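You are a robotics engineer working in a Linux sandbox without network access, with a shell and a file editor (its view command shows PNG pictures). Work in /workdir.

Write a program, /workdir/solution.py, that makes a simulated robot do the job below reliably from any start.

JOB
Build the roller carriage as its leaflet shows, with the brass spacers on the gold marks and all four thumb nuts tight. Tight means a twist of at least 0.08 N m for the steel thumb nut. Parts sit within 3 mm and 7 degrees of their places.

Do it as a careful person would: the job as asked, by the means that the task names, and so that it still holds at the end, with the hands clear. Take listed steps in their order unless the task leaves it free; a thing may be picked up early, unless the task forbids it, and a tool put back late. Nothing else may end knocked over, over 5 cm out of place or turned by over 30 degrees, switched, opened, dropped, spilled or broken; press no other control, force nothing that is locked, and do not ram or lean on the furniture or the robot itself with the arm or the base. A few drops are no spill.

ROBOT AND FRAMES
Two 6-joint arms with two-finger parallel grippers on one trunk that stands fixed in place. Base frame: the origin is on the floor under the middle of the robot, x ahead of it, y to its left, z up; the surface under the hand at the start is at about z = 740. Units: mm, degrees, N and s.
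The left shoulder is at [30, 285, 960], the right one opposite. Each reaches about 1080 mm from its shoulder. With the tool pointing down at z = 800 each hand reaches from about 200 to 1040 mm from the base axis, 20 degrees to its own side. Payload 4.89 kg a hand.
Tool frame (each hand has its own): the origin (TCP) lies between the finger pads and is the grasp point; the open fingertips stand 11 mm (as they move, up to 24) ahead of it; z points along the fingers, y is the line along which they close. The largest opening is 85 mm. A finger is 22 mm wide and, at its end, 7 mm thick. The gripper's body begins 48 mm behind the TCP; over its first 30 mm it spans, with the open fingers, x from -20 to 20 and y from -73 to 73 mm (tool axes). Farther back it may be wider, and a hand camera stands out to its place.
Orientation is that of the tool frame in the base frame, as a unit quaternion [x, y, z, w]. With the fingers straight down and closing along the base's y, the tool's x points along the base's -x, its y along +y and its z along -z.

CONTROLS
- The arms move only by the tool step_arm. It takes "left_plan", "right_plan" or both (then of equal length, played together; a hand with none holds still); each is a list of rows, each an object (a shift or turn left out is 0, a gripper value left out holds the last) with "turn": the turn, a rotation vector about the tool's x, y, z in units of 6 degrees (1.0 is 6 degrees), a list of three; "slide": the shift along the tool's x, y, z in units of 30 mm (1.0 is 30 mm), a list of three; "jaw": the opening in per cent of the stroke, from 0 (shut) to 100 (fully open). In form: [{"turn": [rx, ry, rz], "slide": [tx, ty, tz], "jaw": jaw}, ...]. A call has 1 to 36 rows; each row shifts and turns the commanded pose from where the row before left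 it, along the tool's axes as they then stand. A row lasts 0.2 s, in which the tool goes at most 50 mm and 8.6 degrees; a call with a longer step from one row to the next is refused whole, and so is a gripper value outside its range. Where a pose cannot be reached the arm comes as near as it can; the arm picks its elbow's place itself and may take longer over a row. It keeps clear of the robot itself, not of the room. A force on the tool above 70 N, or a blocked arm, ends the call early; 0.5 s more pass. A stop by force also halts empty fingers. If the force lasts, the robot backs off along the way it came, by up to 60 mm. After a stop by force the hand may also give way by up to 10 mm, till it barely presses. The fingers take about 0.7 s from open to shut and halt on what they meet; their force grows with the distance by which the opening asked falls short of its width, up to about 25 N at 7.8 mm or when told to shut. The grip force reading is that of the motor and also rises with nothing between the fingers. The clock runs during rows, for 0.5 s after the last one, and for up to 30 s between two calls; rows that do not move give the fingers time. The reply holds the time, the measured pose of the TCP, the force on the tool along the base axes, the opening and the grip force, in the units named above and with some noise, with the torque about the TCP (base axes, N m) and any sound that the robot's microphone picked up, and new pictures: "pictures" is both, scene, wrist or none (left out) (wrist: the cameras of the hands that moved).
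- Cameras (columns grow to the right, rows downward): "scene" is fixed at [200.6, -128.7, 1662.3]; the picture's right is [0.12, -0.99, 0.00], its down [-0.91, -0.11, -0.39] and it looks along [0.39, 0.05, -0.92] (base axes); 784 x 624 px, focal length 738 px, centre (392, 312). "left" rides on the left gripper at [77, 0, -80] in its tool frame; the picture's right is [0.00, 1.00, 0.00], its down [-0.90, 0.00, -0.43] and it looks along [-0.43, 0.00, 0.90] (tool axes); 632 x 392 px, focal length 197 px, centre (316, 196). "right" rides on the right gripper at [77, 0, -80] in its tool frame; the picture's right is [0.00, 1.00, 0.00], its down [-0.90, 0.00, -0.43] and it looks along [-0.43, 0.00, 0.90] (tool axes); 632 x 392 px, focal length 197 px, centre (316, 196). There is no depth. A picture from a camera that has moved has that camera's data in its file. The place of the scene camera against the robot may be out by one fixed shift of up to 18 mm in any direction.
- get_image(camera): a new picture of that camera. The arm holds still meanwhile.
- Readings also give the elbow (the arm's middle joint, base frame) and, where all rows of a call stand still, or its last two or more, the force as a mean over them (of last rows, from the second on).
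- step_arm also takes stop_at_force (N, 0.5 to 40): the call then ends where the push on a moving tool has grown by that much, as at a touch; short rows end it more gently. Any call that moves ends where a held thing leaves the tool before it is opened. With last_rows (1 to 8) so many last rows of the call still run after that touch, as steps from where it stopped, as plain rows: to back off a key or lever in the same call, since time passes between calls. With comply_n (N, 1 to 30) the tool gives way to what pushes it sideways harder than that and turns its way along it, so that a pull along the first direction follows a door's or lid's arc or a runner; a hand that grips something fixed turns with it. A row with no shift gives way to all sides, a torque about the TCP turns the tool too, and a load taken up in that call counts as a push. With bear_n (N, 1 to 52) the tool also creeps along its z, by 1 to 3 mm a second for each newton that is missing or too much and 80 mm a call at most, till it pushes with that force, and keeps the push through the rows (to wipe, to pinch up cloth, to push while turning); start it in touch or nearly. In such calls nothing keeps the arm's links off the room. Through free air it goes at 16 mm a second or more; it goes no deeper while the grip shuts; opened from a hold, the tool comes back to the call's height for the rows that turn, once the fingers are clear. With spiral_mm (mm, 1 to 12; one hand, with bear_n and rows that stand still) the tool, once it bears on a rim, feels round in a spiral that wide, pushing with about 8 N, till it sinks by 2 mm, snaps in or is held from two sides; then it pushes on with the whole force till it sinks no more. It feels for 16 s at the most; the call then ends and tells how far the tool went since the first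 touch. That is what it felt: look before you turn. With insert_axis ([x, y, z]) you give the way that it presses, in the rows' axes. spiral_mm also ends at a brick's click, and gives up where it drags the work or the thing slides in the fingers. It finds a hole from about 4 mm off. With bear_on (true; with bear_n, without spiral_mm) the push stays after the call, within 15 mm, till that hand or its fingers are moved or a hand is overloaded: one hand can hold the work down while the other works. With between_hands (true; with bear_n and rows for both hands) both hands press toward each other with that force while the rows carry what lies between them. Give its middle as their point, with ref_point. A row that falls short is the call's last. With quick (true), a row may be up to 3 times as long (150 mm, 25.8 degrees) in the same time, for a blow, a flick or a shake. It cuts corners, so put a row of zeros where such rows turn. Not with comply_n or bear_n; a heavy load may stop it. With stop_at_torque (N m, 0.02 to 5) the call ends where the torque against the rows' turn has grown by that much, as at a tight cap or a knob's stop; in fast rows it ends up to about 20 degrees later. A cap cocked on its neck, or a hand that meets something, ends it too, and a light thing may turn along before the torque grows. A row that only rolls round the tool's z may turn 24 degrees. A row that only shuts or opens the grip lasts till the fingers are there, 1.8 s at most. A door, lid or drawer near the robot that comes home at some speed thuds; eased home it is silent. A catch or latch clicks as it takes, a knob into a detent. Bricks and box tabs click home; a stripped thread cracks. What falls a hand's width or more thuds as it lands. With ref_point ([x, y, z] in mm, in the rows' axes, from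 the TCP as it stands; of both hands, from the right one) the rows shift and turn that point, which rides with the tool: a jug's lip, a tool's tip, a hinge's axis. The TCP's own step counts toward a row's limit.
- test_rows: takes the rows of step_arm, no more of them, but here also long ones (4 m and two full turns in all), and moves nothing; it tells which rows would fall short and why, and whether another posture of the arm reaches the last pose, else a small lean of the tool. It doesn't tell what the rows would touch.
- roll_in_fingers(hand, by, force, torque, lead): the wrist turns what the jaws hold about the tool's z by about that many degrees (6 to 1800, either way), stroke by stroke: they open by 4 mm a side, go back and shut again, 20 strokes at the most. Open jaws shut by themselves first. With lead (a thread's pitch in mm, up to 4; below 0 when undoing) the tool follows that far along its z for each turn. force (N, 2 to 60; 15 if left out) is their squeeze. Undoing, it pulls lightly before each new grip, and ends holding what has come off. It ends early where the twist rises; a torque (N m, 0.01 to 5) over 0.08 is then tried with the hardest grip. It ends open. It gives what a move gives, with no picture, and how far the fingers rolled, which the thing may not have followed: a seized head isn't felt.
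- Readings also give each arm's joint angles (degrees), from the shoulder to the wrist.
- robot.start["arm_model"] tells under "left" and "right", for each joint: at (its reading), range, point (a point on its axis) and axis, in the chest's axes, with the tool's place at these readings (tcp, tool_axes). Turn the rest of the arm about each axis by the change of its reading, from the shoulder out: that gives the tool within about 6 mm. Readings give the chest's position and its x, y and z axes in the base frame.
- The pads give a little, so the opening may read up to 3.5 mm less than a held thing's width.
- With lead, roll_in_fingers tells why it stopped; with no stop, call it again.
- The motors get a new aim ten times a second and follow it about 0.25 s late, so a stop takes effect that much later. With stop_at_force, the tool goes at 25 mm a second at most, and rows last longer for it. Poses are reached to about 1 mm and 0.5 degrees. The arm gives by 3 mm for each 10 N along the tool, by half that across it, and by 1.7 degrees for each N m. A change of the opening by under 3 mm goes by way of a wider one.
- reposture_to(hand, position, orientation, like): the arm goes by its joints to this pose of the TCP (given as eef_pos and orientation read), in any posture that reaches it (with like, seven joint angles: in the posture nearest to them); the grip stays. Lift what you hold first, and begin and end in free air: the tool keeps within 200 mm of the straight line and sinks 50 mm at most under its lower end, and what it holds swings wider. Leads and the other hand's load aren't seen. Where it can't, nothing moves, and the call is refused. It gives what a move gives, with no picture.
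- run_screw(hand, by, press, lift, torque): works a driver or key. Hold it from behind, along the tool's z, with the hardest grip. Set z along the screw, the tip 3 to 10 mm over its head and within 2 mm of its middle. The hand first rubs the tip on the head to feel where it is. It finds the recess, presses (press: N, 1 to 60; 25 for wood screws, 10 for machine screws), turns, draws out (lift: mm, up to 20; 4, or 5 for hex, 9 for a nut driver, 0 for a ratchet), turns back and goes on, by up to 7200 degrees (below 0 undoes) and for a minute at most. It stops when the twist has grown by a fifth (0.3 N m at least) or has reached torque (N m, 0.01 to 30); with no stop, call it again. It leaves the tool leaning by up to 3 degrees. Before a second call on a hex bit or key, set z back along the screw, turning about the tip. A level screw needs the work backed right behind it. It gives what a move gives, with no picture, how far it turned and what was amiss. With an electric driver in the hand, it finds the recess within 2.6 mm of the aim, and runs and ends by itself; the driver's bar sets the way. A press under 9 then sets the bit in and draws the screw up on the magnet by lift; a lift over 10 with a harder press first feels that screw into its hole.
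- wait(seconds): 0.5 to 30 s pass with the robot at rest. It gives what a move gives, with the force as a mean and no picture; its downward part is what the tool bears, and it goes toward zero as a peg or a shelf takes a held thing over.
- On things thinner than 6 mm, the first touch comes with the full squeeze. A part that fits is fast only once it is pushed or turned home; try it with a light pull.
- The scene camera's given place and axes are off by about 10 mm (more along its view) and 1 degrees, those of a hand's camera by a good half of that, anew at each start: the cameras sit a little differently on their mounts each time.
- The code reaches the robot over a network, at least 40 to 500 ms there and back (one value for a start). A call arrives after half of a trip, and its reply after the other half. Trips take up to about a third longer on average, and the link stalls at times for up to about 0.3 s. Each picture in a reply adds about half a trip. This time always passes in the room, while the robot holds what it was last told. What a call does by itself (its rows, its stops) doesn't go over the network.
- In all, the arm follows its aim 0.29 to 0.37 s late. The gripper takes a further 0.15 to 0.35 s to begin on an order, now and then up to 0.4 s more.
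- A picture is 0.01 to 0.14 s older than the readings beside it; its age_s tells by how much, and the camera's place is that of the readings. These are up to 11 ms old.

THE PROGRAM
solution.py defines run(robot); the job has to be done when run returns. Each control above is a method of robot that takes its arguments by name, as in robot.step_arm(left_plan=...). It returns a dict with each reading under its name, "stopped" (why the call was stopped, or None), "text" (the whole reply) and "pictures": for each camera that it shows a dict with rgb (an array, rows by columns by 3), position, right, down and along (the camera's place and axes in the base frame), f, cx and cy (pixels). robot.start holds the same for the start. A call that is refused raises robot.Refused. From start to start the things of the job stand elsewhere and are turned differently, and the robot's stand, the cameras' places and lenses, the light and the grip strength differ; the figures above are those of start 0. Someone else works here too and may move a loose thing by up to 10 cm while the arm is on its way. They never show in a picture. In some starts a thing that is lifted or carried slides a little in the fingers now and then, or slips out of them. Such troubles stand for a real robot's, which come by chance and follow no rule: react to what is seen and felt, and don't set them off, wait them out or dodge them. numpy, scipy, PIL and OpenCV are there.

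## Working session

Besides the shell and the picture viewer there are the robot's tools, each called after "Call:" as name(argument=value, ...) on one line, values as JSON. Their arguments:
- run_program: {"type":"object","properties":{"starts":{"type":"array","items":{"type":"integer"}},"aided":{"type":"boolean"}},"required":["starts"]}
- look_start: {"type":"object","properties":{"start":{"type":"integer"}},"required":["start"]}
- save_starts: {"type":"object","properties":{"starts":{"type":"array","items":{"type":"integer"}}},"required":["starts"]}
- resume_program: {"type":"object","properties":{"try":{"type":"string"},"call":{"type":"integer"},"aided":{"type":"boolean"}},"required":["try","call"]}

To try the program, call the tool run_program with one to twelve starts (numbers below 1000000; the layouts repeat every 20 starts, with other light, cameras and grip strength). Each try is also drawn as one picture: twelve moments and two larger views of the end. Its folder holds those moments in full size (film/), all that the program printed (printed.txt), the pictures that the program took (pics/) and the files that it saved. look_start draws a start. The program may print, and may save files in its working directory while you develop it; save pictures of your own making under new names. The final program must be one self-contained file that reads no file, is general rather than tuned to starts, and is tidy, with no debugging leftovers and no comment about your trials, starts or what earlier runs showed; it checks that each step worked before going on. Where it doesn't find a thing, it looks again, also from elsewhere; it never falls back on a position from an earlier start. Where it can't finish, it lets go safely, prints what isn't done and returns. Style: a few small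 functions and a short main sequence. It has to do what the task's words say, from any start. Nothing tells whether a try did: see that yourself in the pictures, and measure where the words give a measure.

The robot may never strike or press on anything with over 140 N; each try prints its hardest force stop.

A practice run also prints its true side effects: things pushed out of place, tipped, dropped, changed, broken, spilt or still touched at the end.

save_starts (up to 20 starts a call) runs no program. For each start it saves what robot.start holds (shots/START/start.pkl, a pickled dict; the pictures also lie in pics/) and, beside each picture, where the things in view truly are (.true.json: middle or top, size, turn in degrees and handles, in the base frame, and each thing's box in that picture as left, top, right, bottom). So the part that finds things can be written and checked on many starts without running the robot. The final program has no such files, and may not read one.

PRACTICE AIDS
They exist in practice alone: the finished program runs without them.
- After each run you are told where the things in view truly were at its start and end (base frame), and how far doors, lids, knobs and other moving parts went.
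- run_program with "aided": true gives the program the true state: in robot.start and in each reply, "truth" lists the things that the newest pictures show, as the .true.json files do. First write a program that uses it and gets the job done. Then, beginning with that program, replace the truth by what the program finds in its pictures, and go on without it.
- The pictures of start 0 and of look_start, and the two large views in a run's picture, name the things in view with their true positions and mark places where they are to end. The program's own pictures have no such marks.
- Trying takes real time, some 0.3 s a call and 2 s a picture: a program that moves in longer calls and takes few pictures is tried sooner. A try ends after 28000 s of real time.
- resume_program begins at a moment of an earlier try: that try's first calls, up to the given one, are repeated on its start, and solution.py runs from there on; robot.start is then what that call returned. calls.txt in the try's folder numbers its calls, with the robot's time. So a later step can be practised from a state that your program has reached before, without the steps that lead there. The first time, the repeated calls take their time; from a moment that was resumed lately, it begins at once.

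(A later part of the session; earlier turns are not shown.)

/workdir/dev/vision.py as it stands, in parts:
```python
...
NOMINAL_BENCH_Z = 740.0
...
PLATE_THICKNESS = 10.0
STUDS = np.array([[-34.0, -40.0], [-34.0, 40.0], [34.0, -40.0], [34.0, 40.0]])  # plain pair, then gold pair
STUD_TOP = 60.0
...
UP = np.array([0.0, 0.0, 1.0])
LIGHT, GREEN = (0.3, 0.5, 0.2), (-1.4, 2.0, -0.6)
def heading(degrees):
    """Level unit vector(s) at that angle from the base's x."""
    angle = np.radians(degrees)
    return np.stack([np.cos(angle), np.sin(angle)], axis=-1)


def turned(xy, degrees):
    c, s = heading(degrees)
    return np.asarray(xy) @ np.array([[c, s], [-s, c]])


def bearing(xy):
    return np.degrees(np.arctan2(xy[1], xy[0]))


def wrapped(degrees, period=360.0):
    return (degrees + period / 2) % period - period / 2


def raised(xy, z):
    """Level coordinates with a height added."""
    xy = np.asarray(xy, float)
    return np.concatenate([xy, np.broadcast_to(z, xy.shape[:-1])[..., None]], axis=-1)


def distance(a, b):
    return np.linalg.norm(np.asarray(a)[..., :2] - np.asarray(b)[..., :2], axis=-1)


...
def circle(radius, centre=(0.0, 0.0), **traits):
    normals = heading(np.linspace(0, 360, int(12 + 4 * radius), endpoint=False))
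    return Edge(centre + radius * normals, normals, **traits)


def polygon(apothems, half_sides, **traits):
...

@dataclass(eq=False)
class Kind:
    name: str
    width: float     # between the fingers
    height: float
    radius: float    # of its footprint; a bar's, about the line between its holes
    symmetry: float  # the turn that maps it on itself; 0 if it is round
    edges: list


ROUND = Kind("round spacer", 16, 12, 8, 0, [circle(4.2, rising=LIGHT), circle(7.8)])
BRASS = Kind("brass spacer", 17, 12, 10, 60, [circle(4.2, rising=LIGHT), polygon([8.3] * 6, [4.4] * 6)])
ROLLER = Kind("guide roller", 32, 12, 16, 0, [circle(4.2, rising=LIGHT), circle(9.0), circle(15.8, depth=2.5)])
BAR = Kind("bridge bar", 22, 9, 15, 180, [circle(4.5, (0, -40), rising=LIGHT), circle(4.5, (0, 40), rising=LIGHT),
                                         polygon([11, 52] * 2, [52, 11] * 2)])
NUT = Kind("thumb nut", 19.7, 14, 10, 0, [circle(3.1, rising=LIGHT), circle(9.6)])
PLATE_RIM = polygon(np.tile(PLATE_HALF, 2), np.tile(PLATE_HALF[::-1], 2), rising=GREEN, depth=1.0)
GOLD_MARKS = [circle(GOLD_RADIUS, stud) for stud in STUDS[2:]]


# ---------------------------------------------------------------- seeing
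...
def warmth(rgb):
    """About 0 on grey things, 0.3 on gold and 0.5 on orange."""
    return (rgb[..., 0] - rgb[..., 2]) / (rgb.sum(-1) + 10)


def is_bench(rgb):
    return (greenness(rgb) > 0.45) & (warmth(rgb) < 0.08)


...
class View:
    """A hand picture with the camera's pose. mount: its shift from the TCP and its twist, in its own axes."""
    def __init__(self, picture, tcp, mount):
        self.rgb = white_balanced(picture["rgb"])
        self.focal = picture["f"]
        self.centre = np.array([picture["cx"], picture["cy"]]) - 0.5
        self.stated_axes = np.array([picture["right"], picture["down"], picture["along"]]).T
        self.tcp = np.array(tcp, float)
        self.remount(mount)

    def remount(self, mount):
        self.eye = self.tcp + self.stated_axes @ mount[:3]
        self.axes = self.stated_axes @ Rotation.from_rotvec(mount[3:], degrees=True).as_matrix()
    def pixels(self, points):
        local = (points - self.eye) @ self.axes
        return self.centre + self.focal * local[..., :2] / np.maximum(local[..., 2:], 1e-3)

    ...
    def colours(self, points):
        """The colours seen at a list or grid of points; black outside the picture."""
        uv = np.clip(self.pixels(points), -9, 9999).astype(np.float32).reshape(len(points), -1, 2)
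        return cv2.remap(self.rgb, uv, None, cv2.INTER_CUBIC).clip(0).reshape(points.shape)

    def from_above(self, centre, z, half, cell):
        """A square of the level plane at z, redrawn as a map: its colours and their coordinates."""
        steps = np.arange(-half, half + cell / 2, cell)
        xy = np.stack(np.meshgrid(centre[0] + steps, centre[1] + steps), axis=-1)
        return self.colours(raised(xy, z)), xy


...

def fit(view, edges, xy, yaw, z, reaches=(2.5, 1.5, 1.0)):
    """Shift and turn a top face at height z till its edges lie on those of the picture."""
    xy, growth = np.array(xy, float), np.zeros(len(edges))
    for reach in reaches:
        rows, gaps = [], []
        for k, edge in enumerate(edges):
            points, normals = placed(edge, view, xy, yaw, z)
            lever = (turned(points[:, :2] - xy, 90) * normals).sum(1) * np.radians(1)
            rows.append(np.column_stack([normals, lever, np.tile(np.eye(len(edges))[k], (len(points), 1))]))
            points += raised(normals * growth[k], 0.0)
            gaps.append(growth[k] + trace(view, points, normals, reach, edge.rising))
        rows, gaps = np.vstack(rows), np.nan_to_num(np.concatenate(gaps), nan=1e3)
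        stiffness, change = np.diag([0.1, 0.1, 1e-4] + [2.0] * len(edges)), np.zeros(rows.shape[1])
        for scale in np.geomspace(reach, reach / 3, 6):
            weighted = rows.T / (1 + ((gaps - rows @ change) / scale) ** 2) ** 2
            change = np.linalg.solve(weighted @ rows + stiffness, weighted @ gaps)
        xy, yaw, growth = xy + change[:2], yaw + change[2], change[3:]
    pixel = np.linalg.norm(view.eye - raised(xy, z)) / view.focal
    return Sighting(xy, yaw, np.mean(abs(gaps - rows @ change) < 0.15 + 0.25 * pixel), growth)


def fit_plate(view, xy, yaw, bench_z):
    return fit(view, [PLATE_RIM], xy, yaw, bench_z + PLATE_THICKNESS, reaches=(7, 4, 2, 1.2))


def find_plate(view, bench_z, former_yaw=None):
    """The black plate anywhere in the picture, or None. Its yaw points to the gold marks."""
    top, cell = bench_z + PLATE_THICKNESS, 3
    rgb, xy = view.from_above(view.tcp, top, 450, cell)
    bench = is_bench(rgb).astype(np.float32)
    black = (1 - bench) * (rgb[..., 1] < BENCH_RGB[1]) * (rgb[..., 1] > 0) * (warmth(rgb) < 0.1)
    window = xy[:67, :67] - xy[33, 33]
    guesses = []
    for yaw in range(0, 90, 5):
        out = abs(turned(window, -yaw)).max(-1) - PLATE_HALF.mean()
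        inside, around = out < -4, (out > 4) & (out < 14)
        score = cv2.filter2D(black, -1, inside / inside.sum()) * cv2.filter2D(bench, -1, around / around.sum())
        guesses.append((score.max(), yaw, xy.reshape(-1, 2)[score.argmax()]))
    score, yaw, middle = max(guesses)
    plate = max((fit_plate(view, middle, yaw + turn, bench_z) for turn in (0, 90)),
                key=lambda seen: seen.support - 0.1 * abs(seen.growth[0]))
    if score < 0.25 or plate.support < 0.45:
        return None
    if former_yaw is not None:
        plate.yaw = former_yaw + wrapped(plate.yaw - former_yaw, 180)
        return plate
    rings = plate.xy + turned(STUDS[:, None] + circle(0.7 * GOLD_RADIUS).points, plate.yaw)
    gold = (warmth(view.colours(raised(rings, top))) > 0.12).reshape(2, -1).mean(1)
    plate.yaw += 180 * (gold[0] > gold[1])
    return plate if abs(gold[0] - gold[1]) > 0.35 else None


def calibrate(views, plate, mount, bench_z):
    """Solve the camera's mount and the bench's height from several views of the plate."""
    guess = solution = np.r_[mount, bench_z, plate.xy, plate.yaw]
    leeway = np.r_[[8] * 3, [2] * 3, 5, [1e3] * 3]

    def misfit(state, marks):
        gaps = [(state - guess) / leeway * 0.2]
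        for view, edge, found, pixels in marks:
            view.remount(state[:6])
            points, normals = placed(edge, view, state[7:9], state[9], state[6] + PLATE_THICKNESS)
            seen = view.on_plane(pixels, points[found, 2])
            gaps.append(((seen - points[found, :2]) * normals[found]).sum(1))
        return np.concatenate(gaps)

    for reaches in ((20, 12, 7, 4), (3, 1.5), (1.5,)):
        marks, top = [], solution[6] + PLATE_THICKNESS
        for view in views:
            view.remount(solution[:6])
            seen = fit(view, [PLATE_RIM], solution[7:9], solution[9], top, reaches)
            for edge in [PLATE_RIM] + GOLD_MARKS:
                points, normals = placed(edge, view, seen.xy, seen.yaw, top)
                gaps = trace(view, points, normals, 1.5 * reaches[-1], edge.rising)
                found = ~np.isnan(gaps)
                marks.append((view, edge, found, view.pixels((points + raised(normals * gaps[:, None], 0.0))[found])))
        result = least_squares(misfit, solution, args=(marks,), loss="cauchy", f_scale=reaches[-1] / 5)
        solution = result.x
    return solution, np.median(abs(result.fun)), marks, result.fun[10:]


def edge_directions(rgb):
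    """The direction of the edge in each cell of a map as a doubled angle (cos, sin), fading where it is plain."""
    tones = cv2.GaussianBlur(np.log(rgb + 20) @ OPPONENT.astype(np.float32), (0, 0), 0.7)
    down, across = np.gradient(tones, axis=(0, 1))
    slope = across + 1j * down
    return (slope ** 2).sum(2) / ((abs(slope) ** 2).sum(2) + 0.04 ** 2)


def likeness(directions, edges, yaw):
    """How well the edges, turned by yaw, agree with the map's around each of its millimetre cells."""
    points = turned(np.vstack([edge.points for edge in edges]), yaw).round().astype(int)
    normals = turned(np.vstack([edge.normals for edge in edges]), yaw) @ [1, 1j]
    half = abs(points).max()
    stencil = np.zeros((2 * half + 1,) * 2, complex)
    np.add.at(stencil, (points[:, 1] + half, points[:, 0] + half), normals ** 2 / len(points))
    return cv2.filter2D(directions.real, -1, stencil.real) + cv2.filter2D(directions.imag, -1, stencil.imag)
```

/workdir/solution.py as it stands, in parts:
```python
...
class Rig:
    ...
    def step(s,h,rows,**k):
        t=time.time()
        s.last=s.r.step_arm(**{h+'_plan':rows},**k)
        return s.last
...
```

```bash
cd /workdir && cp dev/vision.py dev/vision_old.py && python3 - <<'E'
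s=open('dev/vision.py').read()
a=s.index('@dataclass(eq=False)\nclass Kind'); b=s.index('PLATE_RIM =')
s=s[:a]+'''@dataclass(eq=False)
class Kind:
    name: str
    width: float     # between the fingers
    height: float
    radius: float    # of the circle around it
    symmetry: float  # the least turn that maps it on itself; 0 if it is round
    warmth: tuple    # the range of its colour
    edges: list      # the outline last


BORE, GREY = circle(4.2, rising=LIGHT), (-1, 0.06)
ROUND = Kind("round spacer", 16.2, 12, 8, 0, GREY, [BORE, circle(7.9)])
BRASS = Kind("brass spacer", 17, 12, 10, 60, (0.06, 0.38), [BORE, polygon([8.4] * 6, [4.4] * 6)])
ROLLER = Kind("guide roller", 31.7, 12, 16, 0, GREY, [BORE, circle(9.0), circle(16.1, depth=2.5)])
BAR = Kind("bridge bar", 22, 9, 53, 180, (-1, 1),
           [circle(4.4, (0, y), rising=LIGHT) for y in (-40, 40)] + [polygon([11, 52] * 2, [52, 11] * 2)])
NUT = Kind("thumb nut", 19.7, 14, 10, 0, GREY, [circle(3.1, rising=LIGHT), circle(9.7)])
KINDS = (ROUND, BRASS, ROLLER, BAR, NUT)
'''+s[b:]
a=s.index('def fit_plate'); b=s.index('def find_plate')
s=s[:a]+'''def fit_plate(view, xy, yaw, bench_z, reaches=(4, 2, 1.2)):
    return fit(view, [PLATE_RIM], xy, yaw, bench_z + PLATE_THICKNESS, reaches)


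'''+s[b:]
s=s.replace("fit_plate(view, middle, yaw + turn, bench_z) for","fit_plate(view, middle, yaw + turn, bench_z, (7, 4, 2, 1.2)) for").replace("plate.support < 0.45","plate.support < 0.35")
s=s.replace("reaches=(2.5, 1.5, 1.0)","reaches=(1.8, 1.2, 1.0)")
s=s.replace("seen = fit(view, [PLATE_RIM], solution[7:9], solution[9], top, reaches)","seen = fit_plate(view, solution[7:9], solution[9], solution[6], reaches)")
s=s.replace('''        result = least_squares(misfit, solution, args=(marks,), loss="cauchy", f_scale=reaches[-1] / 5)
        solution = result.x
    return solution, np.median(abs(result.fun)), marks, result.fun[10:]
''','''        solution = least_squares(misfit, solution, args=(marks,), loss="cauchy", f_scale=reaches[-1] / 5).x
    return solution[:6], solution[6], solution[7:9], solution[9]
''')
s=s.replace('"""Solve the camera\'s mount and the bench\'s height from several views of the plate."""','"""From several views of the plate: the camera\'s mount, the bench\'s height, the plate\'s place and yaw."""')
s=s.replace("stencil = np.zeros((2 * half + 1,) * 2, complex)","stencil = np.zeros((2 * half + 1,) * 2, np.complex64)")
s+='''

def matches(view, kind, centre, half, z):
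    """Where, in a square around centre, the picture shows the top of such a part at height z; best first."""
    rgb, xy = view.from_above(centre, z, int(half + kind.radius + 3), 1)
    directions = edge_directions(rgb)
    yaws = np.arange(0, kind.symmetry or 1, 150 / kind.radius)
    scores = np.array([likeness(directions, kind.edges, yaw) for yaw in yaws])
    best = scores.max(0) * (abs(xy - centre[:2]).max(2) <= half)
    found = []
    for cell in zip(*np.nonzero((best == ndimage.maximum_filter(best, 15)) & (best > 0.42))):
        seen = fit(view, kind.edges, xy[cell], yaws[scores[(slice(None), *cell)].argmax()], z)
        seen.kind = kind
        seen.support = (seen.support + best[cell]) / 2 - 0.3 * (abs(seen.growth) - 0.5).clip(0).sum()
        face = np.median(view.colours(raised(seen.xy + circle(6).points, z)), axis=0)
        if kind.warmth[0] < warmth(face) < kind.warmth[1]:
            found.append(seen)
    return sorted(found, key=lambda seen: -seen.support)


def find_parts(view, centre, half, bench_z):
    """The parts that lie flat on the bench in a square around centre."""
    parts = []
    found = [seen for kind in KINDS for seen in matches(view, kind, centre, half, bench_z + kind.height)]
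    for seen in sorted(found, key=lambda seen: -seen.support):
        outline = seen.kind.edges[-1]
        beside = seen.xy + turned(outline.points + 3 * outline.normals, seen.yaw)
        on_bench = is_bench(view.colours(raised(beside, bench_z + seen.kind.height))).mean() > 0.25
        if seen.support > 0.58 and on_bench and all(distance(seen.xy, part.xy) > 14 for part in parts):
            parts.append(seen)
    return parts
'''
open('dev/vision.py','w').write(s)
E
cat > dev/motion.py <<'E'
from vision import *

# ---------------------------------------------------------------- moving

FINGERTIP = np.array([0.0, 0.0, 24.0])  # from the TCP, in the tool's axes
POINTING_DOWN = Rotation.from_quat([0, 1, 0, 0])
ARM_BASES = {"right": (60.0, -420.0), "left": (60.0, 420.0)}
UPRIGHT_REACH = 885.0  # from an arm's base, with the fingers straight down
WRIST_LENGTH = 280.0
CLEAR_Z = 1076.0  # fingertips above everything on the bench


class Trouble(Exception):
    """A step didn't work."""


def pose(xy, z, yaw, lean=0.0, cant=0.0):
    """A hand's pose: the point between its fingertips, its yaw, and how far the fingers point ahead and aside."""
    return np.array([xy[0], xy[1], z, yaw, lean, cant], float)


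def attitude(at):
    return Rotation.from_euler("ZYX", at[3:] * [1, -1, -1], degrees=True) * POINTING_DOWN


def row(start, end):
    """The row of step_arm that leads from one pose to the next."""
    turn = attitude(start).inv() * attitude(end)
    slide = attitude(start).inv().apply(end[:3] - start[:3]) + FINGERTIP - turn.apply(FINGERTIP)
    return {"slide": (slide / 30).round(6).tolist(), "turn": (turn.as_rotvec(degrees=True) / 6).round(6).tolist()}


class Hand:
    """One arm. aim is the pose it was last told, at the pose it measures."""

    def __init__(self, robot, side):
        self.robot, self.side, self.base = robot, side, np.array(ARM_BASES[side])
        self.mount = None
        self.taken_at = None  # the pose in which it took the part that it holds
        self.aim = np.zeros(6)
        self.read(robot.start)
        self.aim = self.at

    def read(self, reply):
        self.tcp = np.array(reply[f"{self.side}_eef_pos"], float)
        self.opening = reply[f"{self.side}_gripper_width"]
        rotation = Rotation.from_quat(reply[f"{self.side}_orientation"])
        yaw, lean, cant = (rotation * POINTING_DOWN.inv()).as_euler("ZYX", degrees=True) * [1, -1, -1]
        tip = self.tcp + rotation.apply(FINGERTIP)
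        self.at = pose(tip, tip[2], self.facing(tip) + wrapped(yaw - self.facing(tip)), lean, cant)

    def facing(self, xy):
        """The yaw there at which the wrist is mid-way in its range and the camera is on the robot's side."""
        return bearing(xy[:2] - self.base)

    def reaching(self, xy, z, yaw):
        """The pose there, with no more lean than it takes to reach so far."""
        lean = np.degrees(max(distance(xy, self.base) - UPRIGHT_REACH, 0) / WRIST_LENGTH)
        return pose(xy, z, yaw, min(lean / max(heading(yaw - self.facing(xy))[0], 0.5), 25))

    def send(self, rows, **options):
        reply = self.robot.step_arm(**{f"{self.side}_plan": rows}, **options)
        self.read(reply)
        if reply["stopped"]:
            self.aim = self.at
        return reply

    def move(self, goal, step=45.0, swing=7.5, **stop):
        """Go straight to a pose, by step mm and swing degrees a row. True if the stop asked for ended the move."""
        span = goal - self.aim
        count = int(max(np.linalg.norm(span[:3]) / step, np.linalg.norm(span[3:]) / swing)) + 1
        path = np.linspace(self.aim, goal, count + 1)
        rows = [row(*pair) for pair in zip(path, path[1:])]
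        for first in range(0, count, 36):
            stopped = self.send(rows[first:first + 36], **stop)["stopped"]
            if stopped and not stop:
                raise Trouble(stopped)
            if stopped:
                return True
        self.aim = goal
        return False

    def shift(self, z=0.0, yaw=0.0, **options):
        return self.move(self.aim + pose((0, 0), z, yaw), **options)

    def rise_to(self, z, step=20.0):
        if z > self.aim[2] + 2:
            self.shift(z=z - self.aim[2], step=step)

    def travel(self, goal, step=45.0):
        """Go up, across and down to a pose."""
        self.rise_to(goal[2], step)
        if self.aim[2] > goal[2] + 20:
            self.move(pose(goal, self.aim[2], *goal[3:]), step)
        self.move(goal, step)

    def settle(self, goal, tolerance=0.35):
        """Close in on a nearby pose till the readings agree with it."""
        for _ in range(6):
            self.move(goal, step=3, swing=2)
            miss = abs(self.at - goal)
            if np.hypot(*miss[:2]) < tolerance and miss[2:].max() < 2 * tolerance:
                return
            self.aim = self.at

    def lower_to(self, z, step, force):
        """Go straight down; true if it touched something on the way."""
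        return self.shift(z=z - self.at[2], step=step, stop_at_force=force)

    def open_to(self, width):
        self.send([{"jaw": min(width / 0.85, 100)}])

    def holds(self, kind):
        return abs(self.opening - kind.width) < 2

    def look(self):
        picture = self.send([{}], pictures="wrist")["pictures"][self.side]
        return View(picture, self.tcp, self.mount)

    def park(self):
        self.travel(pose(self.base + (280, 0), CLEAR_Z, 0))
E
python3 - <<'E'
s=open('/workdir/dev/vision.py').read()
s=s.replace('''        self.remount(mount)

    def remount(self, mount):
''','''        self.remount(np.r_[(picture["position"] - self.tcp) @ self.stated_axes, 0, 0, 0] if mount is None else mount)

    def remount(self, mount):
        self.mount = mount
''')
s=s.replace("def calibrate(views, plate, mount, bench_z):","def calibrate(views, plate, bench_z):").replace("np.r_[mount, bench_z, plate.xy","np.r_[views[0].mount, bench_z, plate.xy")
open('/workdir/dev/vision.py','w').write(s)
E
cat > dev/job.py <<'E'
from motion import *

# ---------------------------------------------------------------- finding things

TRAVEL = STUD_TOP + 12  # height of the fingertips over the bench on the way
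LOOKOUTS = [((430, 0), 0), ((610, 0), 20), ((520, -200), 15), ((520, 200), 15), ((330, -100), 0)]  # place, lean
CALIBRATION_POSES = [  # yaw, lean, cant; the plate's middle from the fingertips, in the tool's axes
    ((-50, 0, 0), (57, 60, 86)), ((-100, 0, 0), (57, 0, 64)), ((-30, 0, 15), (57, 0, 86)), ((20, 18, 0), (57, 0, 96)),
    ((70, 0, -15), (57, 0, 86)), ((140, 0, 0), (57, 0, 64)), ((80, 0, 0), (57, -60, 86))]


class Workplace:
    """The hands and what they have seen: the bench, the plate and the loose parts."""

    def __init__(self, robot):
        self.hands = [Hand(robot, side) for side in ARM_BASES]
        self.hand = self.hands[0]
        self.bench_z = NOMINAL_BENCH_Z
        self.spots = np.empty((0, 2))  # places where the bench is bare
        self.plate = None
        self.parts = []

    def on_plate(self, xy):
        return self.plate.xy + turned(xy, self.plate.yaw)

    def survey(self):
        """Look over the bench from high up till the plate is found."""
        self.hand.open_to(0)
        plates, bare = [], False
        for count, (xy, lean) in enumerate(LOOKOUTS, 1):
            self.hand.travel(pose(xy, CLEAR_Z, 0, lean))
            view = self.hand.look()
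            rgb, grid = view.from_above((600, 0), self.bench_z, 600, 5)
            bare |= ndimage.binary_erosion(is_bench(rgb), iterations=3)
            self.spots = grid[::8, ::8][bare[::8, ::8]]
            plates += filter(None, [find_plate(view, self.bench_z, self.plate and self.plate.yaw)])
            if plates and count > 1:
                self.plate = max(plates, key=lambda plate: plate.support)
                return
        raise Trouble("the plate is nowhere to be seen")

    def calibrate_camera(self):
        """Learn how the working hand's camera sits, from views of the plate from all sides."""
        hand = self.hand
        mirror = np.sign(-hand.base[1])
        hand.open_to(0)
        for _ in range(3):
            hand.travel(pose(self.plate.xy + (55, 0), self.bench_z + 176, 0))
            views = [hand.look()]
            self.plate = find_plate(views[0], self.bench_z, self.plate.yaw) or self.plate
            for angles, offset in CALIBRATION_POSES:
                goal = pose(self.plate.xy, self.bench_z + PLATE_THICKNESS, *np.multiply(angles, (mirror, 1, mirror)))
                goal[:3] -= attitude(goal).apply(np.multiply(offset, (1, mirror, 1)))
                hand.move(goal)
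                views.append(hand.look())
            mount, bench_z, xy, yaw = calibrate(views, self.plate, self.bench_z)
            plates = [fit_plate(view, xy, yaw, bench_z) for view in views]
            if all(plate.support > 0.3 and distance(plate.xy, xy) < 1.5 for plate in plates):
                hand.mount, self.bench_z, self.plate = mount, bench_z, plates[-1]
                return
        raise Trouble("the views of the plate don't agree")

    def hand_for(self, xy):
        """The hand to work there, ready for it and with the other one out of its way."""
        best = min(self.hands, key=lambda hand: max(distance(xy, hand.base), UPRIGHT_REACH))
        if best is not self.hand:
            self.hand.park()
            self.hand = best
        if best.mount is None:
            self.calibrate_camera()
        return best

    def over_plate(self, place, hand):
        """The pose above a place on the plate in which the camera sees most of the plate."""
        xy = self.on_plate(place)
        aside = np.clip(wrapped(bearing(xy - self.plate.xy) - hand.facing(xy)), -115, 115)
        return pose(xy, self.bench_z + TRAVEL, hand.facing(xy) + aside)

    def check_plate(self):
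        """Measure the plate anew, wherever it may have been moved. Gives the picture."""
        view = self.hand.look()
        plate = fit_plate(view, self.plate.xy, self.plate.yaw, self.bench_z)
        if plate.support > 0.3:
            self.plate = plate
            return view
        self.survey()
        raise Trouble("the plate has been moved")

    def note_parts(self, view, centre, half):
        seen = find_parts(view, centre, half, self.bench_z)
        self.parts = seen + [old for old in self.parts if all(distance(old.xy, new.xy) > 14 for new in seen)]
        return seen

    def locate(self, kind, near):
        """A loose part of that kind. If none is known, the bench is searched from near outward."""
        spots = self.spots[distance(self.spots, self.plate.xy) < 520]
        while not any(part.kind is kind for part in self.parts):
            if not len(spots):
                raise Trouble(f"no {kind.name} is to be seen")
            spot = spots[distance(spots, near).argmin()]
            hand = self.hand if distance(spot, self.hand.base) < UPRIGHT_REACH + 60 else self.hand_for(spot)
            hand.travel(hand.reaching(spot, self.bench_z + 136, hand.facing(spot)) + pose((0, 0), 0, 0, 8))
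            view = hand.look()
            self.note_parts(view, view.eye, 260)
            spots = spots[(distance(spots, spot) > 45) & ~view.shows_well(raised(spots, self.bench_z))]
        return max((part for part in self.parts if part.kind is kind), key=lambda part: part.support)


# ---------------------------------------------------------------- handling the parts

FINGER_ROOM = 16.0  # how much wider than a part the fingers open to take it


@dataclass
class Step:
    kind: Kind
    place: np.ndarray  # in the plate's axes
    seat: float        # height of the part's underside over the bench


LEAFLET = ([Step(ROUND, stud, 10) for stud in STUDS[:2]] + [Step(BRASS, stud, 10) for stud in STUDS[2:]]
           + [Step(ROLLER, stud, 22) for stud in STUDS] + [Step(BAR, stud * (1, 0), 34) for stud in STUDS[::2]]
           + [Step(NUT, stud, 49) for stud in STUDS])


def grip_yaws(part, facing):
    """The yaws at which the fingers close squarely on the part."""
    period = part.kind.symmetry or 10
    return facing + wrapped(part.yaw + 90 + np.arange(0, 180, period) - facing, 180)


def grip_yaw(work, hand, view, part):
    """The yaw with the most room for the fingers and the camera."""
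    facing = hand.facing(part.xy)
    fingers = [(x, side * (part.kind.width / 2 + y)) for x in range(-12, 13, 4) for y in range(7, 22, 3)
               for side in (-1, 1)]
    camera = [(-x, y) for x in (45, 60) for y in (-15, 0, 15)]
    stiffness = 1 / 900 if distance(part.xy, hand.base) < UPRIGHT_REACH else 1 / 100

    def crowding(yaw):
        covered = ~is_bench(view.colours(raised(part.xy + turned(fingers + camera, yaw), work.bench_z)))
        studs = abs(turned(work.on_plate(STUDS) - part.xy, -yaw))
        return covered.mean() + (studs < (28, 72)).all(1).sum() + stiffness * abs(yaw - facing)

    return min(grip_yaws(part, facing), key=crowding)


def look_at(work, hand, part):
    """See the part afresh from where the hand is. Gives the picture and the new sighting."""
    view = hand.look()
    work.parts.remove(part)
    for seen in work.note_parts(view, part.xy, 120):
        if seen.kind is part.kind and distance(seen.xy, part.xy) < 8:
            return view, seen
    raise Trouble(f"the {part.kind.name} isn't where it was")


def pick(work, part):
    """Take the part from the bench and lift it. Gives the hand that holds it."""
    kind, hand = part.kind, work.hand_for(part.xy)
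    facing = hand.facing(part.xy)
    hand.open_to(kind.width + FINGER_ROOM)
    yaw = min(grip_yaws(part, facing), key=lambda yaw: abs(yaw - facing))
    hand.travel(hand.reaching(part.xy, work.bench_z + TRAVEL, yaw))
    view, part = look_at(work, hand, part)
    yaw = grip_yaw(work, hand, view, part)
    hand.travel(hand.reaching(part.xy, work.bench_z + 30, yaw), step=12)
    _, part = look_at(work, hand, part)
    if kind.symmetry:
        yaw += wrapped(part.yaw + 90 - yaw, kind.symmetry)
    hand.settle(hand.reaching(part.xy, work.bench_z + 22, yaw), tolerance=0.7)
    low = work.bench_z + 1.8 + 11 * heading(hand.aim[4])[1]
    if hand.lower_to(low, step=2.5, force=5) and hand.at[2] > low + 2.5:
        raise Trouble(f"something is in the way of the {kind.name}")
    hand.open_to(0)
    if not hand.holds(kind):
        hand.open_to(hand.opening + FINGER_ROOM)
        raise Trouble(f"the fingers missed the {kind.name}")
    work.parts.remove(part)
    hand.taken_at = hand.at
    hand.rise_to(hand.at[2] + TRAVEL)
    return hand


def held_part(work, hand, view, kind):
    """Where the picture shows the part in the fingers."""
    top = hand.at[2] - hand.taken_at[2] + work.bench_z + kind.height
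    found = matches(view, kind, hand.at, 12, top)
    if not hand.holds(kind) or not found or found[0].support < 0.5:
        raise Trouble(f"the {kind.name} has slipped")
    return found[0]


def line_up(work, hand, step):
    """Bring the held part's hole, or a bar's two, just above the studs."""
    goal = work.over_plate(step.place, hand)
    goal[2], goal[4:] = hand.taken_at[2] + TRAVEL, hand.taken_at[4:]
    if step.kind is BAR:
        goal[3] = hand.facing(goal) + wrapped(work.plate.yaw + 90 - hand.facing(goal), 180)
    hand.move(goal, step=30)
    for _ in range(4):
        part = held_part(work, hand, work.check_plate(), step.kind)
        turn = wrapped(work.plate.yaw - part.yaw, 180) if step.kind is BAR else 0
        target = work.on_plate(step.place)
        if distance(part.xy, target) < 0.5 and abs(turn) < 0.5:
            return
        xy = target + turned(hand.at[:2] - part.xy, turn)
        hand.settle(pose(xy, hand.taken_at[2] + STUD_TOP + 6, hand.at[3] + turn, *hand.taken_at[4:]))


def slide_on(hand, step):
    """Lower the held part to its seat, feeling for the way where it catches on a stud's tip or shoulder."""
    seat = hand.taken_at[2] + step.seat
    for _ in range(4):
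        hand.lower_to(seat - 0.5, step=2, force=5)
        if not hand.holds(step.kind):
            raise Trouble(f"the {step.kind.name} has slipped")
        if hand.at[2] > seat + 4:
            hand.send([{}], bear_n=7, spiral_mm=3, insert_axis=attitude(hand.at).inv().apply(-UP).tolist())
        if hand.at[2] <= seat + 4:
            hand.open_to(step.kind.width + 10)
            hand.taken_at = None
            return
    raise Trouble(f"the {step.kind.name} doesn't go on")


def let_go(work):
    """Lift the working hand off the work, after it has put what it still holds back where that was."""
    hand, back = work.hand, work.hand.taken_at
    hand.rise_to(work.bench_z + TRAVEL, step=12)
    if back is not None and hand.opening > 5:
        hand.travel(back + pose((0, 0), TRAVEL, 0), step=30)
        hand.lower_to(back[2], step=3, force=5)
        hand.open_to(hand.opening + FINGER_ROOM)
        hand.rise_to(work.bench_z + TRAVEL)
    hand.taken_at = None


def is_seated(work, step):
    """Whether a picture shows the part's outline in its place."""
    xy = work.on_plate(step.place)
    if distance(work.hand.at, xy) > 20:
        work.hand.travel(work.over_plate(step.place, work.hand))
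    view, kind = work.check_plate(), step.kind
    top = work.bench_z + step.seat + kind.height
    found = [fit(view, kind.edges[-1:], xy, work.plate.yaw + turn, top)
             for turn in (range(0, 60, 10) if kind is BRASS else [0])]
    return any(seen.support > 0.45 and distance(seen.xy, xy) < 1.5 for seen in found)


def mount(work, step):
    """Fetch a part and put it in its place, beginning anew if it is moved, missed or lost on the way."""
    near = work.plate.xy
    for _ in range(8):
        part = work.locate(step.kind, near)
        try:
            hand = pick(work, part)
            line_up(work, hand, step)
            slide_on(hand, step)
        except Trouble as trouble:
            print(f"Trying again: {trouble}.")
        near = work.hand.at
        let_go(work)
        if is_seated(work, step):
            return
    raise Trouble(f"the {step.kind.name} can't be put on")


# ---------------------------------------------------------------- tightening

STROKE = 300.0      # degrees that the wrist turns a nut in one grip
PITCH = 1.0
THREAD_TURNS = 6
TIGHT = 0.18        # N m


def regrip_nut(hand, xy, z, yaw, opening):
    hand.open_to(NUT.width + 9)
    hand.move(pose(hand.aim, *hand.aim[2:4]))
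    hand.shift(yaw=yaw - hand.aim[3], swing=23.5)
    hand.settle(pose(xy, z, yaw), tolerance=0.5)
    hand.open_to(opening)


def tighten(work, step):
    """Run the nut down stroke by stroke, then turn it slowly with a hard grip till it resists."""
    hand = work.hand_for(work.on_plate(step.place))
    hand.open_to(NUT.width + 9)
    hand.travel(work.over_plate(step.place, hand))
    work.check_plate()
    xy, z = work.on_plate(step.place), work.bench_z + step.seat - 1
    hand.settle(pose(xy, work.bench_z + STUD_TOP + 7, hand.aim[3]), tolerance=0.7)
    if hand.lower_to(z, step=3, force=5):
        raise Trouble("the fingers don't get around the thumb nut")
    run_down = 0
    for _ in range(14):
        regrip_nut(hand, xy, z, hand.facing(xy) + STROKE / 2, NUT.width - 4)
        start = hand.at[3]
        hand.shift(z=-PITCH * STROKE / 360, yaw=-STROKE, swing=23.5, stop_at_torque=0.09)
        run_down += start - hand.at[3]
        if run_down > 360 * THREAD_TURNS - 120:
            break
    resisted = 0
    for _ in range(8):
        regrip_nut(hand, xy, z, hand.facing(xy), 0)
        resisted += hand.shift(yaw=-105, swing=3, stop_at_torque=TIGHT)
        if resisted == 2:
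            break
    hand.open_to(NUT.width + 9)
    let_go(work)
    if resisted < 2:
        raise Trouble("the thumb nut doesn't get tight")


def run(robot):
    work, steps = Workplace(robot), list(LEAFLET)
    try:
        for hand in reversed(work.hands):
            hand.rise_to(CLEAR_Z)
        work.hands[1].park()
        work.survey()
        work.hand_for(work.plate.xy)
        while steps:
            mount(work, steps[0])
            if steps[0].kind is NUT:
                tighten(work, steps[0])
            steps.pop(0)
    except (Trouble, robot.Refused) as trouble:
        print(f"Stopped: {trouble}. Not done: {', '.join(step.kind.name for step in steps)}.")
    let_go(work)
    work.hand.park()
E
python3 - <<'E'
s=open('/workdir/dev/vision.py').read()
s=s.replace('''    def from_above(''','''    def shows_well(self, points):
        """Which points are near, well inside the picture and clear of the fingers."""
        u, v = (self.pixels(points) - self.centre).T
        return (abs(u) < 230) & (v > -165) & (v < 10) & (distance(points, self.eye) < 220)

    def from_above(''')
open('/workdir/dev/vision.py','w').write(s)
E
cat > dev/hooks.py <<'E'


# ================================================================ DEV HOOKS
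import pickle as _pk, time as _time, traceback as _tb
np.set_printoptions(suppress=True, precision=2, linewidth=200)
_LOG = open('log.txt', 'w', buffering=1); _VIEWS = []; _S = dict(call=0, t=0, truth=[], t0=_time.time(), depth=0, work=None)
def _say(*a): print(f"[{_S['call']} {_S['t']:.0f}s rt{_time.time()-_S['t0']:.0f}]" + ' ' * _S['depth'], *a, file=_LOG)
def _short(x):
    if isinstance(x, Sighting): return f"<{x.kind.name if x.kind else ''} {x.xy} yaw {x.yaw:.1f} sup {x.support:.2f} gr {x.growth}>"
    if isinstance(x, Kind): return x.name
    if isinstance(x, Step): return f"{x.kind.name}@{x.place}"
    if isinstance(x, (Workplace, View, Edge)): return ''
    if isinstance(x, Hand): return x.side
    if isinstance(x, (list, tuple)): return '[' + ' '.join(_short(i) for i in x) + ']'
    if isinstance(x, float): return f'{x:.2f}'
    return str(x)
_send = Hand.send
def _logged_send(self, rows, **o):
    r = _send(self, rows, **o); _S['call'] += 1; _S['t'] = r['time_s']; h = self.side
    what = f"jaw{rows[0]['jaw']*.85:.0f}" if 'jaw' in rows[0] else f'{len(rows)}r'
    _say(f"  . {h[0]} {what} {({k: v for k, v in o.items() if k != 'insert_axis'}) or ''} at {self.at} F {r[h+'_wrist_force']} Mz {r[h+'_moment'][2]} w {self.opening} g {r[h+'_finger_force']} j7 {r[h+'_joint angles'][6]}", (r['stopped'] or '')[11:110])
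    if r.get('truth') and 'pictures' in o:
        _S['truth'] = r['truth']
        _say('    T', [(t['name'].split()[-1][:5], t['centre'], t.get('yaw'), t.get('tilt')) for t in r['truth'] if 'plate' in t['name'] or (distance(t['centre'], self.at) < 25 or t.get('tilt', 0) > 3) and 'box' not in t['name']])
    if 'pictures' in o:
        p = r['pictures'][h]
        _VIEWS.append(dict(call=_S['call'], side=h, tcp=self.tcp, at=self.at, mount=self.mount, taken_at=self.taken_at, truth=r.get('truth'), bench_z=_S['work'].bench_z,
                           plate=_S['work'].plate and (_S['work'].plate.xy, _S['work'].plate.yaw), stack=[f.name for f in _tb.extract_stack() if not f.name.startswith('_')][-5:], step=_S.get('step'),
                           picture=dict(p, rgb=cv2.imencode('.png', np.asarray(p['rgb']))[1])))
    return r
Hand.send = _logged_send
def _wrap(owner, name, quiet=False):
    f = owner.get(name) if isinstance(owner, dict) else getattr(owner, name, None)
    if f is None: return
    def _g(*a, **k):
        for x in a:
            if isinstance(x, Step): _S['step'] = (x.kind.name, x.place, x.seat)
            if isinstance(x, Workplace): _S['work'] = x
        if not quiet: _say('>', name, _short(a))
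        _S['depth'] += 1
        try: out = f(*a, **k)
        except Exception as e: _say('!', name, repr(e)); raise
        finally: _S['depth'] -= 1
        if out is not None: _say('<', name, _short(out), _short(a[0].plate) if name == 'check_plate' else '')
        return out
    if isinstance(owner, dict): owner[name] = _g
    else: setattr(owner, name, _g)
for _n in 'mount pick line_up slide_on is_seated tighten stand_up'.split(): _wrap(globals(), _n)
for _n in 'held_part look_at calibrate find_plate grip_yaw'.split(): _wrap(globals(), _n, True)
for _n in 'locate __init__'.split(): _wrap(Workplace, _n)
_wrap(Workplace, 'check_plate', True); _wrap(Hand, 'settle')
_run = run
def run(robot):
    try: _run(robot)
    finally: _pk.dump(_VIEWS, open('views.pkl', 'wb')); print(f"calls {_S['call']} rt {_time.time()-_S['t0']:.0f}")
E
cat > dev/build.py <<'E'
"""usage: build.py [extra dev files...]; without any it writes the clean final file"""
import sys,re
D='/workdir/dev/'
text=''
for n in ['vision','motion','job']:
    text+=re.sub(r'\Afrom \w+ import \*\n','\n',open(D+n+'.py').read())
for n in sys.argv[1:]: text+=open(D+n+'.py').read()
compile(text,'solution.py','exec'); open('/workdir/solution.py','w').write(text); print(len(text.splitlines()),'lines')
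E
cat > dev/x_notight.py <<'E'
def tighten(work, step): pass
_is_seated = is_seated; _slide_on = slide_on
def slide_on(hand, step):
    _slide_on(hand, step); _S['on'] = True
def is_seated(work, step):
    s = _is_seated(work, step); on = _S.pop('on', False)
    if s != on: print('SEAT MISMATCH', _S['call'], step.kind.name, s, on)
    return s or on
E
python3 dev/build.py hooks x_notight
```

```text
839 lines
```

Call:
run_program(starts=[6,8], aided=true)

```text
start 6: the program ran to its end; ended at 824 s after 485 calls; force stops 0; side effects: none; picture: runs/010_start6/film.png
truly, at the start (base frame, mm): black carriage plate middle [632.0, -19.0, 770.0], turned -27.0 degrees; round spacer middle [362.0, 90.0, 746.0], turned 77.0 degrees; white guide roller middle [493.0, 43.0, 746.0], turned 106.0 degrees; round spacer middle [551.0, -94.0, 746.0], turned 20.0 degrees; white guide roller middle [473.0, 136.0, 746.0], turned 48.0 degrees; brass spacer middle [595.0, -228.0, 746.0], turned -98.0 degrees; white guide roller middle [645.0, -269.0, 746.0], turned 166.0 degrees; brass spacer middle [575.0, 91.0, 746.0], turned -40.0 degrees; white guide roller middle [700.0, -182.0, 746.0], turned 138.0 degrees; orange bridge bar middle [317.0, -46.0, 744.0], turned -126.0 degrees; orange bridge bar middle [489.0, -215.0, 744.0], turned -163.0 degrees; steel thumb nut middle [836.0, -117.0, 747.0], turned -118.0 degrees; steel thumb nut middle [387.0, -139.0, 747.0], turned -16.0 degrees; steel thumb nut middle [535.0, -172.0, 747.0], turned -35.0 degrees; steel thumb nut middle [489.0, -120.0, 747.0], turned 160.0 degrees; roller carriage leaflet middle [799.0, 166.0, 873.0], turned -45.0 degrees
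truly, at the end (base frame, mm): black carriage plate middle [632.0, -17.0, 770.0], turned -27.0 degrees; white guide roller middle [621.0, 34.0, 768.0], turned 158.0 degrees; round spacer middle [584.0, -37.0, 756.0], turned 135.0 degrees; white guide roller middle [584.0, -37.0, 768.0], turned 149.0 degrees; brass spacer middle [645.0, -68.0, 756.0], turned -167.0 degrees; white guide roller middle [681.0, 3.0, 768.0], turned -142.0 degrees; brass spacer middle [681.0, 3.0, 756.0], turned -67.0 degrees; white guide roller middle [644.0, -68.0, 768.0], turned 40.0 degrees; orange bridge bar middle [663.0, -33.0, 778.0], turned 153.0 degrees; orange bridge bar middle [602.0, -2.0, 778.0], turned 153.0 degrees; steel thumb nut middle [644.0, -68.0, 796.0], turned 146.0 degrees; steel thumb nut middle [584.0, -37.0, 796.0], turned 136.0 degrees; steel thumb nut middle [620.0, 34.0, 796.0], turned 32.0 degrees; steel thumb nut middle [681.0, 3.0, 796.0], turned 155.0 degrees
truly, parts that move: flat spares box right front ear turns from 90 (shut) to 0 (open) degrees: -0 at the start, -0 to -0 on the way, -0 at the end; flat spares box inner wall turns from 90 (shut) to 0 (open) degrees: 0 at the start, 0 to 0 on the way, 0 at the end
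Trying again: the guide roller has slipped.
SEAT MISMATCH 193 guide roller False True
Trying again: the guide roller has slipped.
SEAT MISMATCH 302 bridge bar False True
SEAT MISMATCH 441 thumb nut False True
SEAT MISMATCH 483 thumb nut False True
calls 485 rt 1166

start 8: the program ran to its end; ended at 1075 s after 547 calls; force stops 0; side effects: none; picture: runs/010_start8/film.png
truly, at the start (base frame, mm): black carriage plate middle [565.0, 145.0, 770.0], turned 43.0 degrees; round spacer middle [712.0, 123.0, 746.0], turned -40.0 degrees; white guide roller middle [396.0, 222.0, 746.0], turned 167.0 degrees; round spacer middle [700.0, 168.0, 746.0], turned 163.0 degrees; white guide roller middle [617.0, 306.0, 746.0], turned -28.0 degrees; brass spacer middle [526.0, 369.0, 746.0], turned 85.0 degrees; white guide roller middle [827.0, 129.0, 746.0], turned 106.0 degrees; brass spacer middle [582.0, 393.0, 746.0], turned -164.0 degrees; white guide roller middle [651.0, 259.0, 746.0], turned -35.0 degrees; orange bridge bar middle [390.0, 92.0, 744.0], turned 11.0 degrees; orange bridge bar middle [572.0, -3.0, 744.0], turned -54.0 degrees; steel thumb nut middle [702.0, 31.0, 747.0], turned -153.0 degrees; steel thumb nut middle [547.0, 293.0, 747.0], turned -127.0 degrees; steel thumb nut middle [458.0, 248.0, 747.0], turned 63.0 degrees; steel thumb nut middle [611.0, -114.0, 747.0], turned -13.0 degrees; flat spares box inner wall middle [756.0, -119.0, 741.0], turned to 0.0 degrees (shut 90.0, open 0.0)
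truly, at the end (base frame, mm): black carriage plate middle [563.0, 151.0, 770.0], turned 42.0 degrees; white guide roller middle [565.0, 98.0, 768.0], turned 34.0 degrees; white guide roller middle [616.0, 144.0, 768.0], turned -23.0 degrees; white guide roller middle [562.0, 203.0, 756.0], turned -136.0 degrees; brass spacer middle [581.0, 392.0, 746.0], turned -163.0 degrees; white guide roller middle [512.0, 158.0, 768.0], turned -162.0 degrees; orange bridge bar middle [589.0, 174.0, 775.0], turned 42.0 degrees; orange bridge bar middle [539.0, 128.0, 778.0], turned 42.0 degrees; steel thumb nut middle [565.0, 98.0, 796.0], turned 96.0 degrees; steel thumb nut middle [615.0, 144.0, 796.0], turned 165.0 degrees; steel thumb nut middle [511.0, 158.0, 796.0], turned 169.0 degrees; steel thumb nut middle [562.0, 203.0, 796.0], turned 48.0 degrees
truly, parts that move: flat spares box inner wall turns from 90 (shut) to 0 (open) degrees: 0 at the start, 0 to 0 on the way, 0 at the end; flat spares box front wall turns from 90 (shut) to 0 (open) degrees: -0 at the start, -0 to -0 on the way, -0 at the end
Trying again: the brass spacer has slipped.
SEAT MISMATCH 147 brass spacer True False
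Trying again: the guide roller has slipped.
Trying again: the guide roller has slipped.
Trying again: the guide roller has slipped.
Trying again: stopped in row 1 (left hand): the held thing left the tool; the commanded pose is now the measured one.
Trying again: the guide roller has slipped.
SEAT MISMATCH 352 guide roller False True
SEAT MISMATCH 390 bridge bar False True
Trying again: the plate has been moved.
SEAT MISMATCH 545 thumb nut False True
calls 547 rt 1503
```

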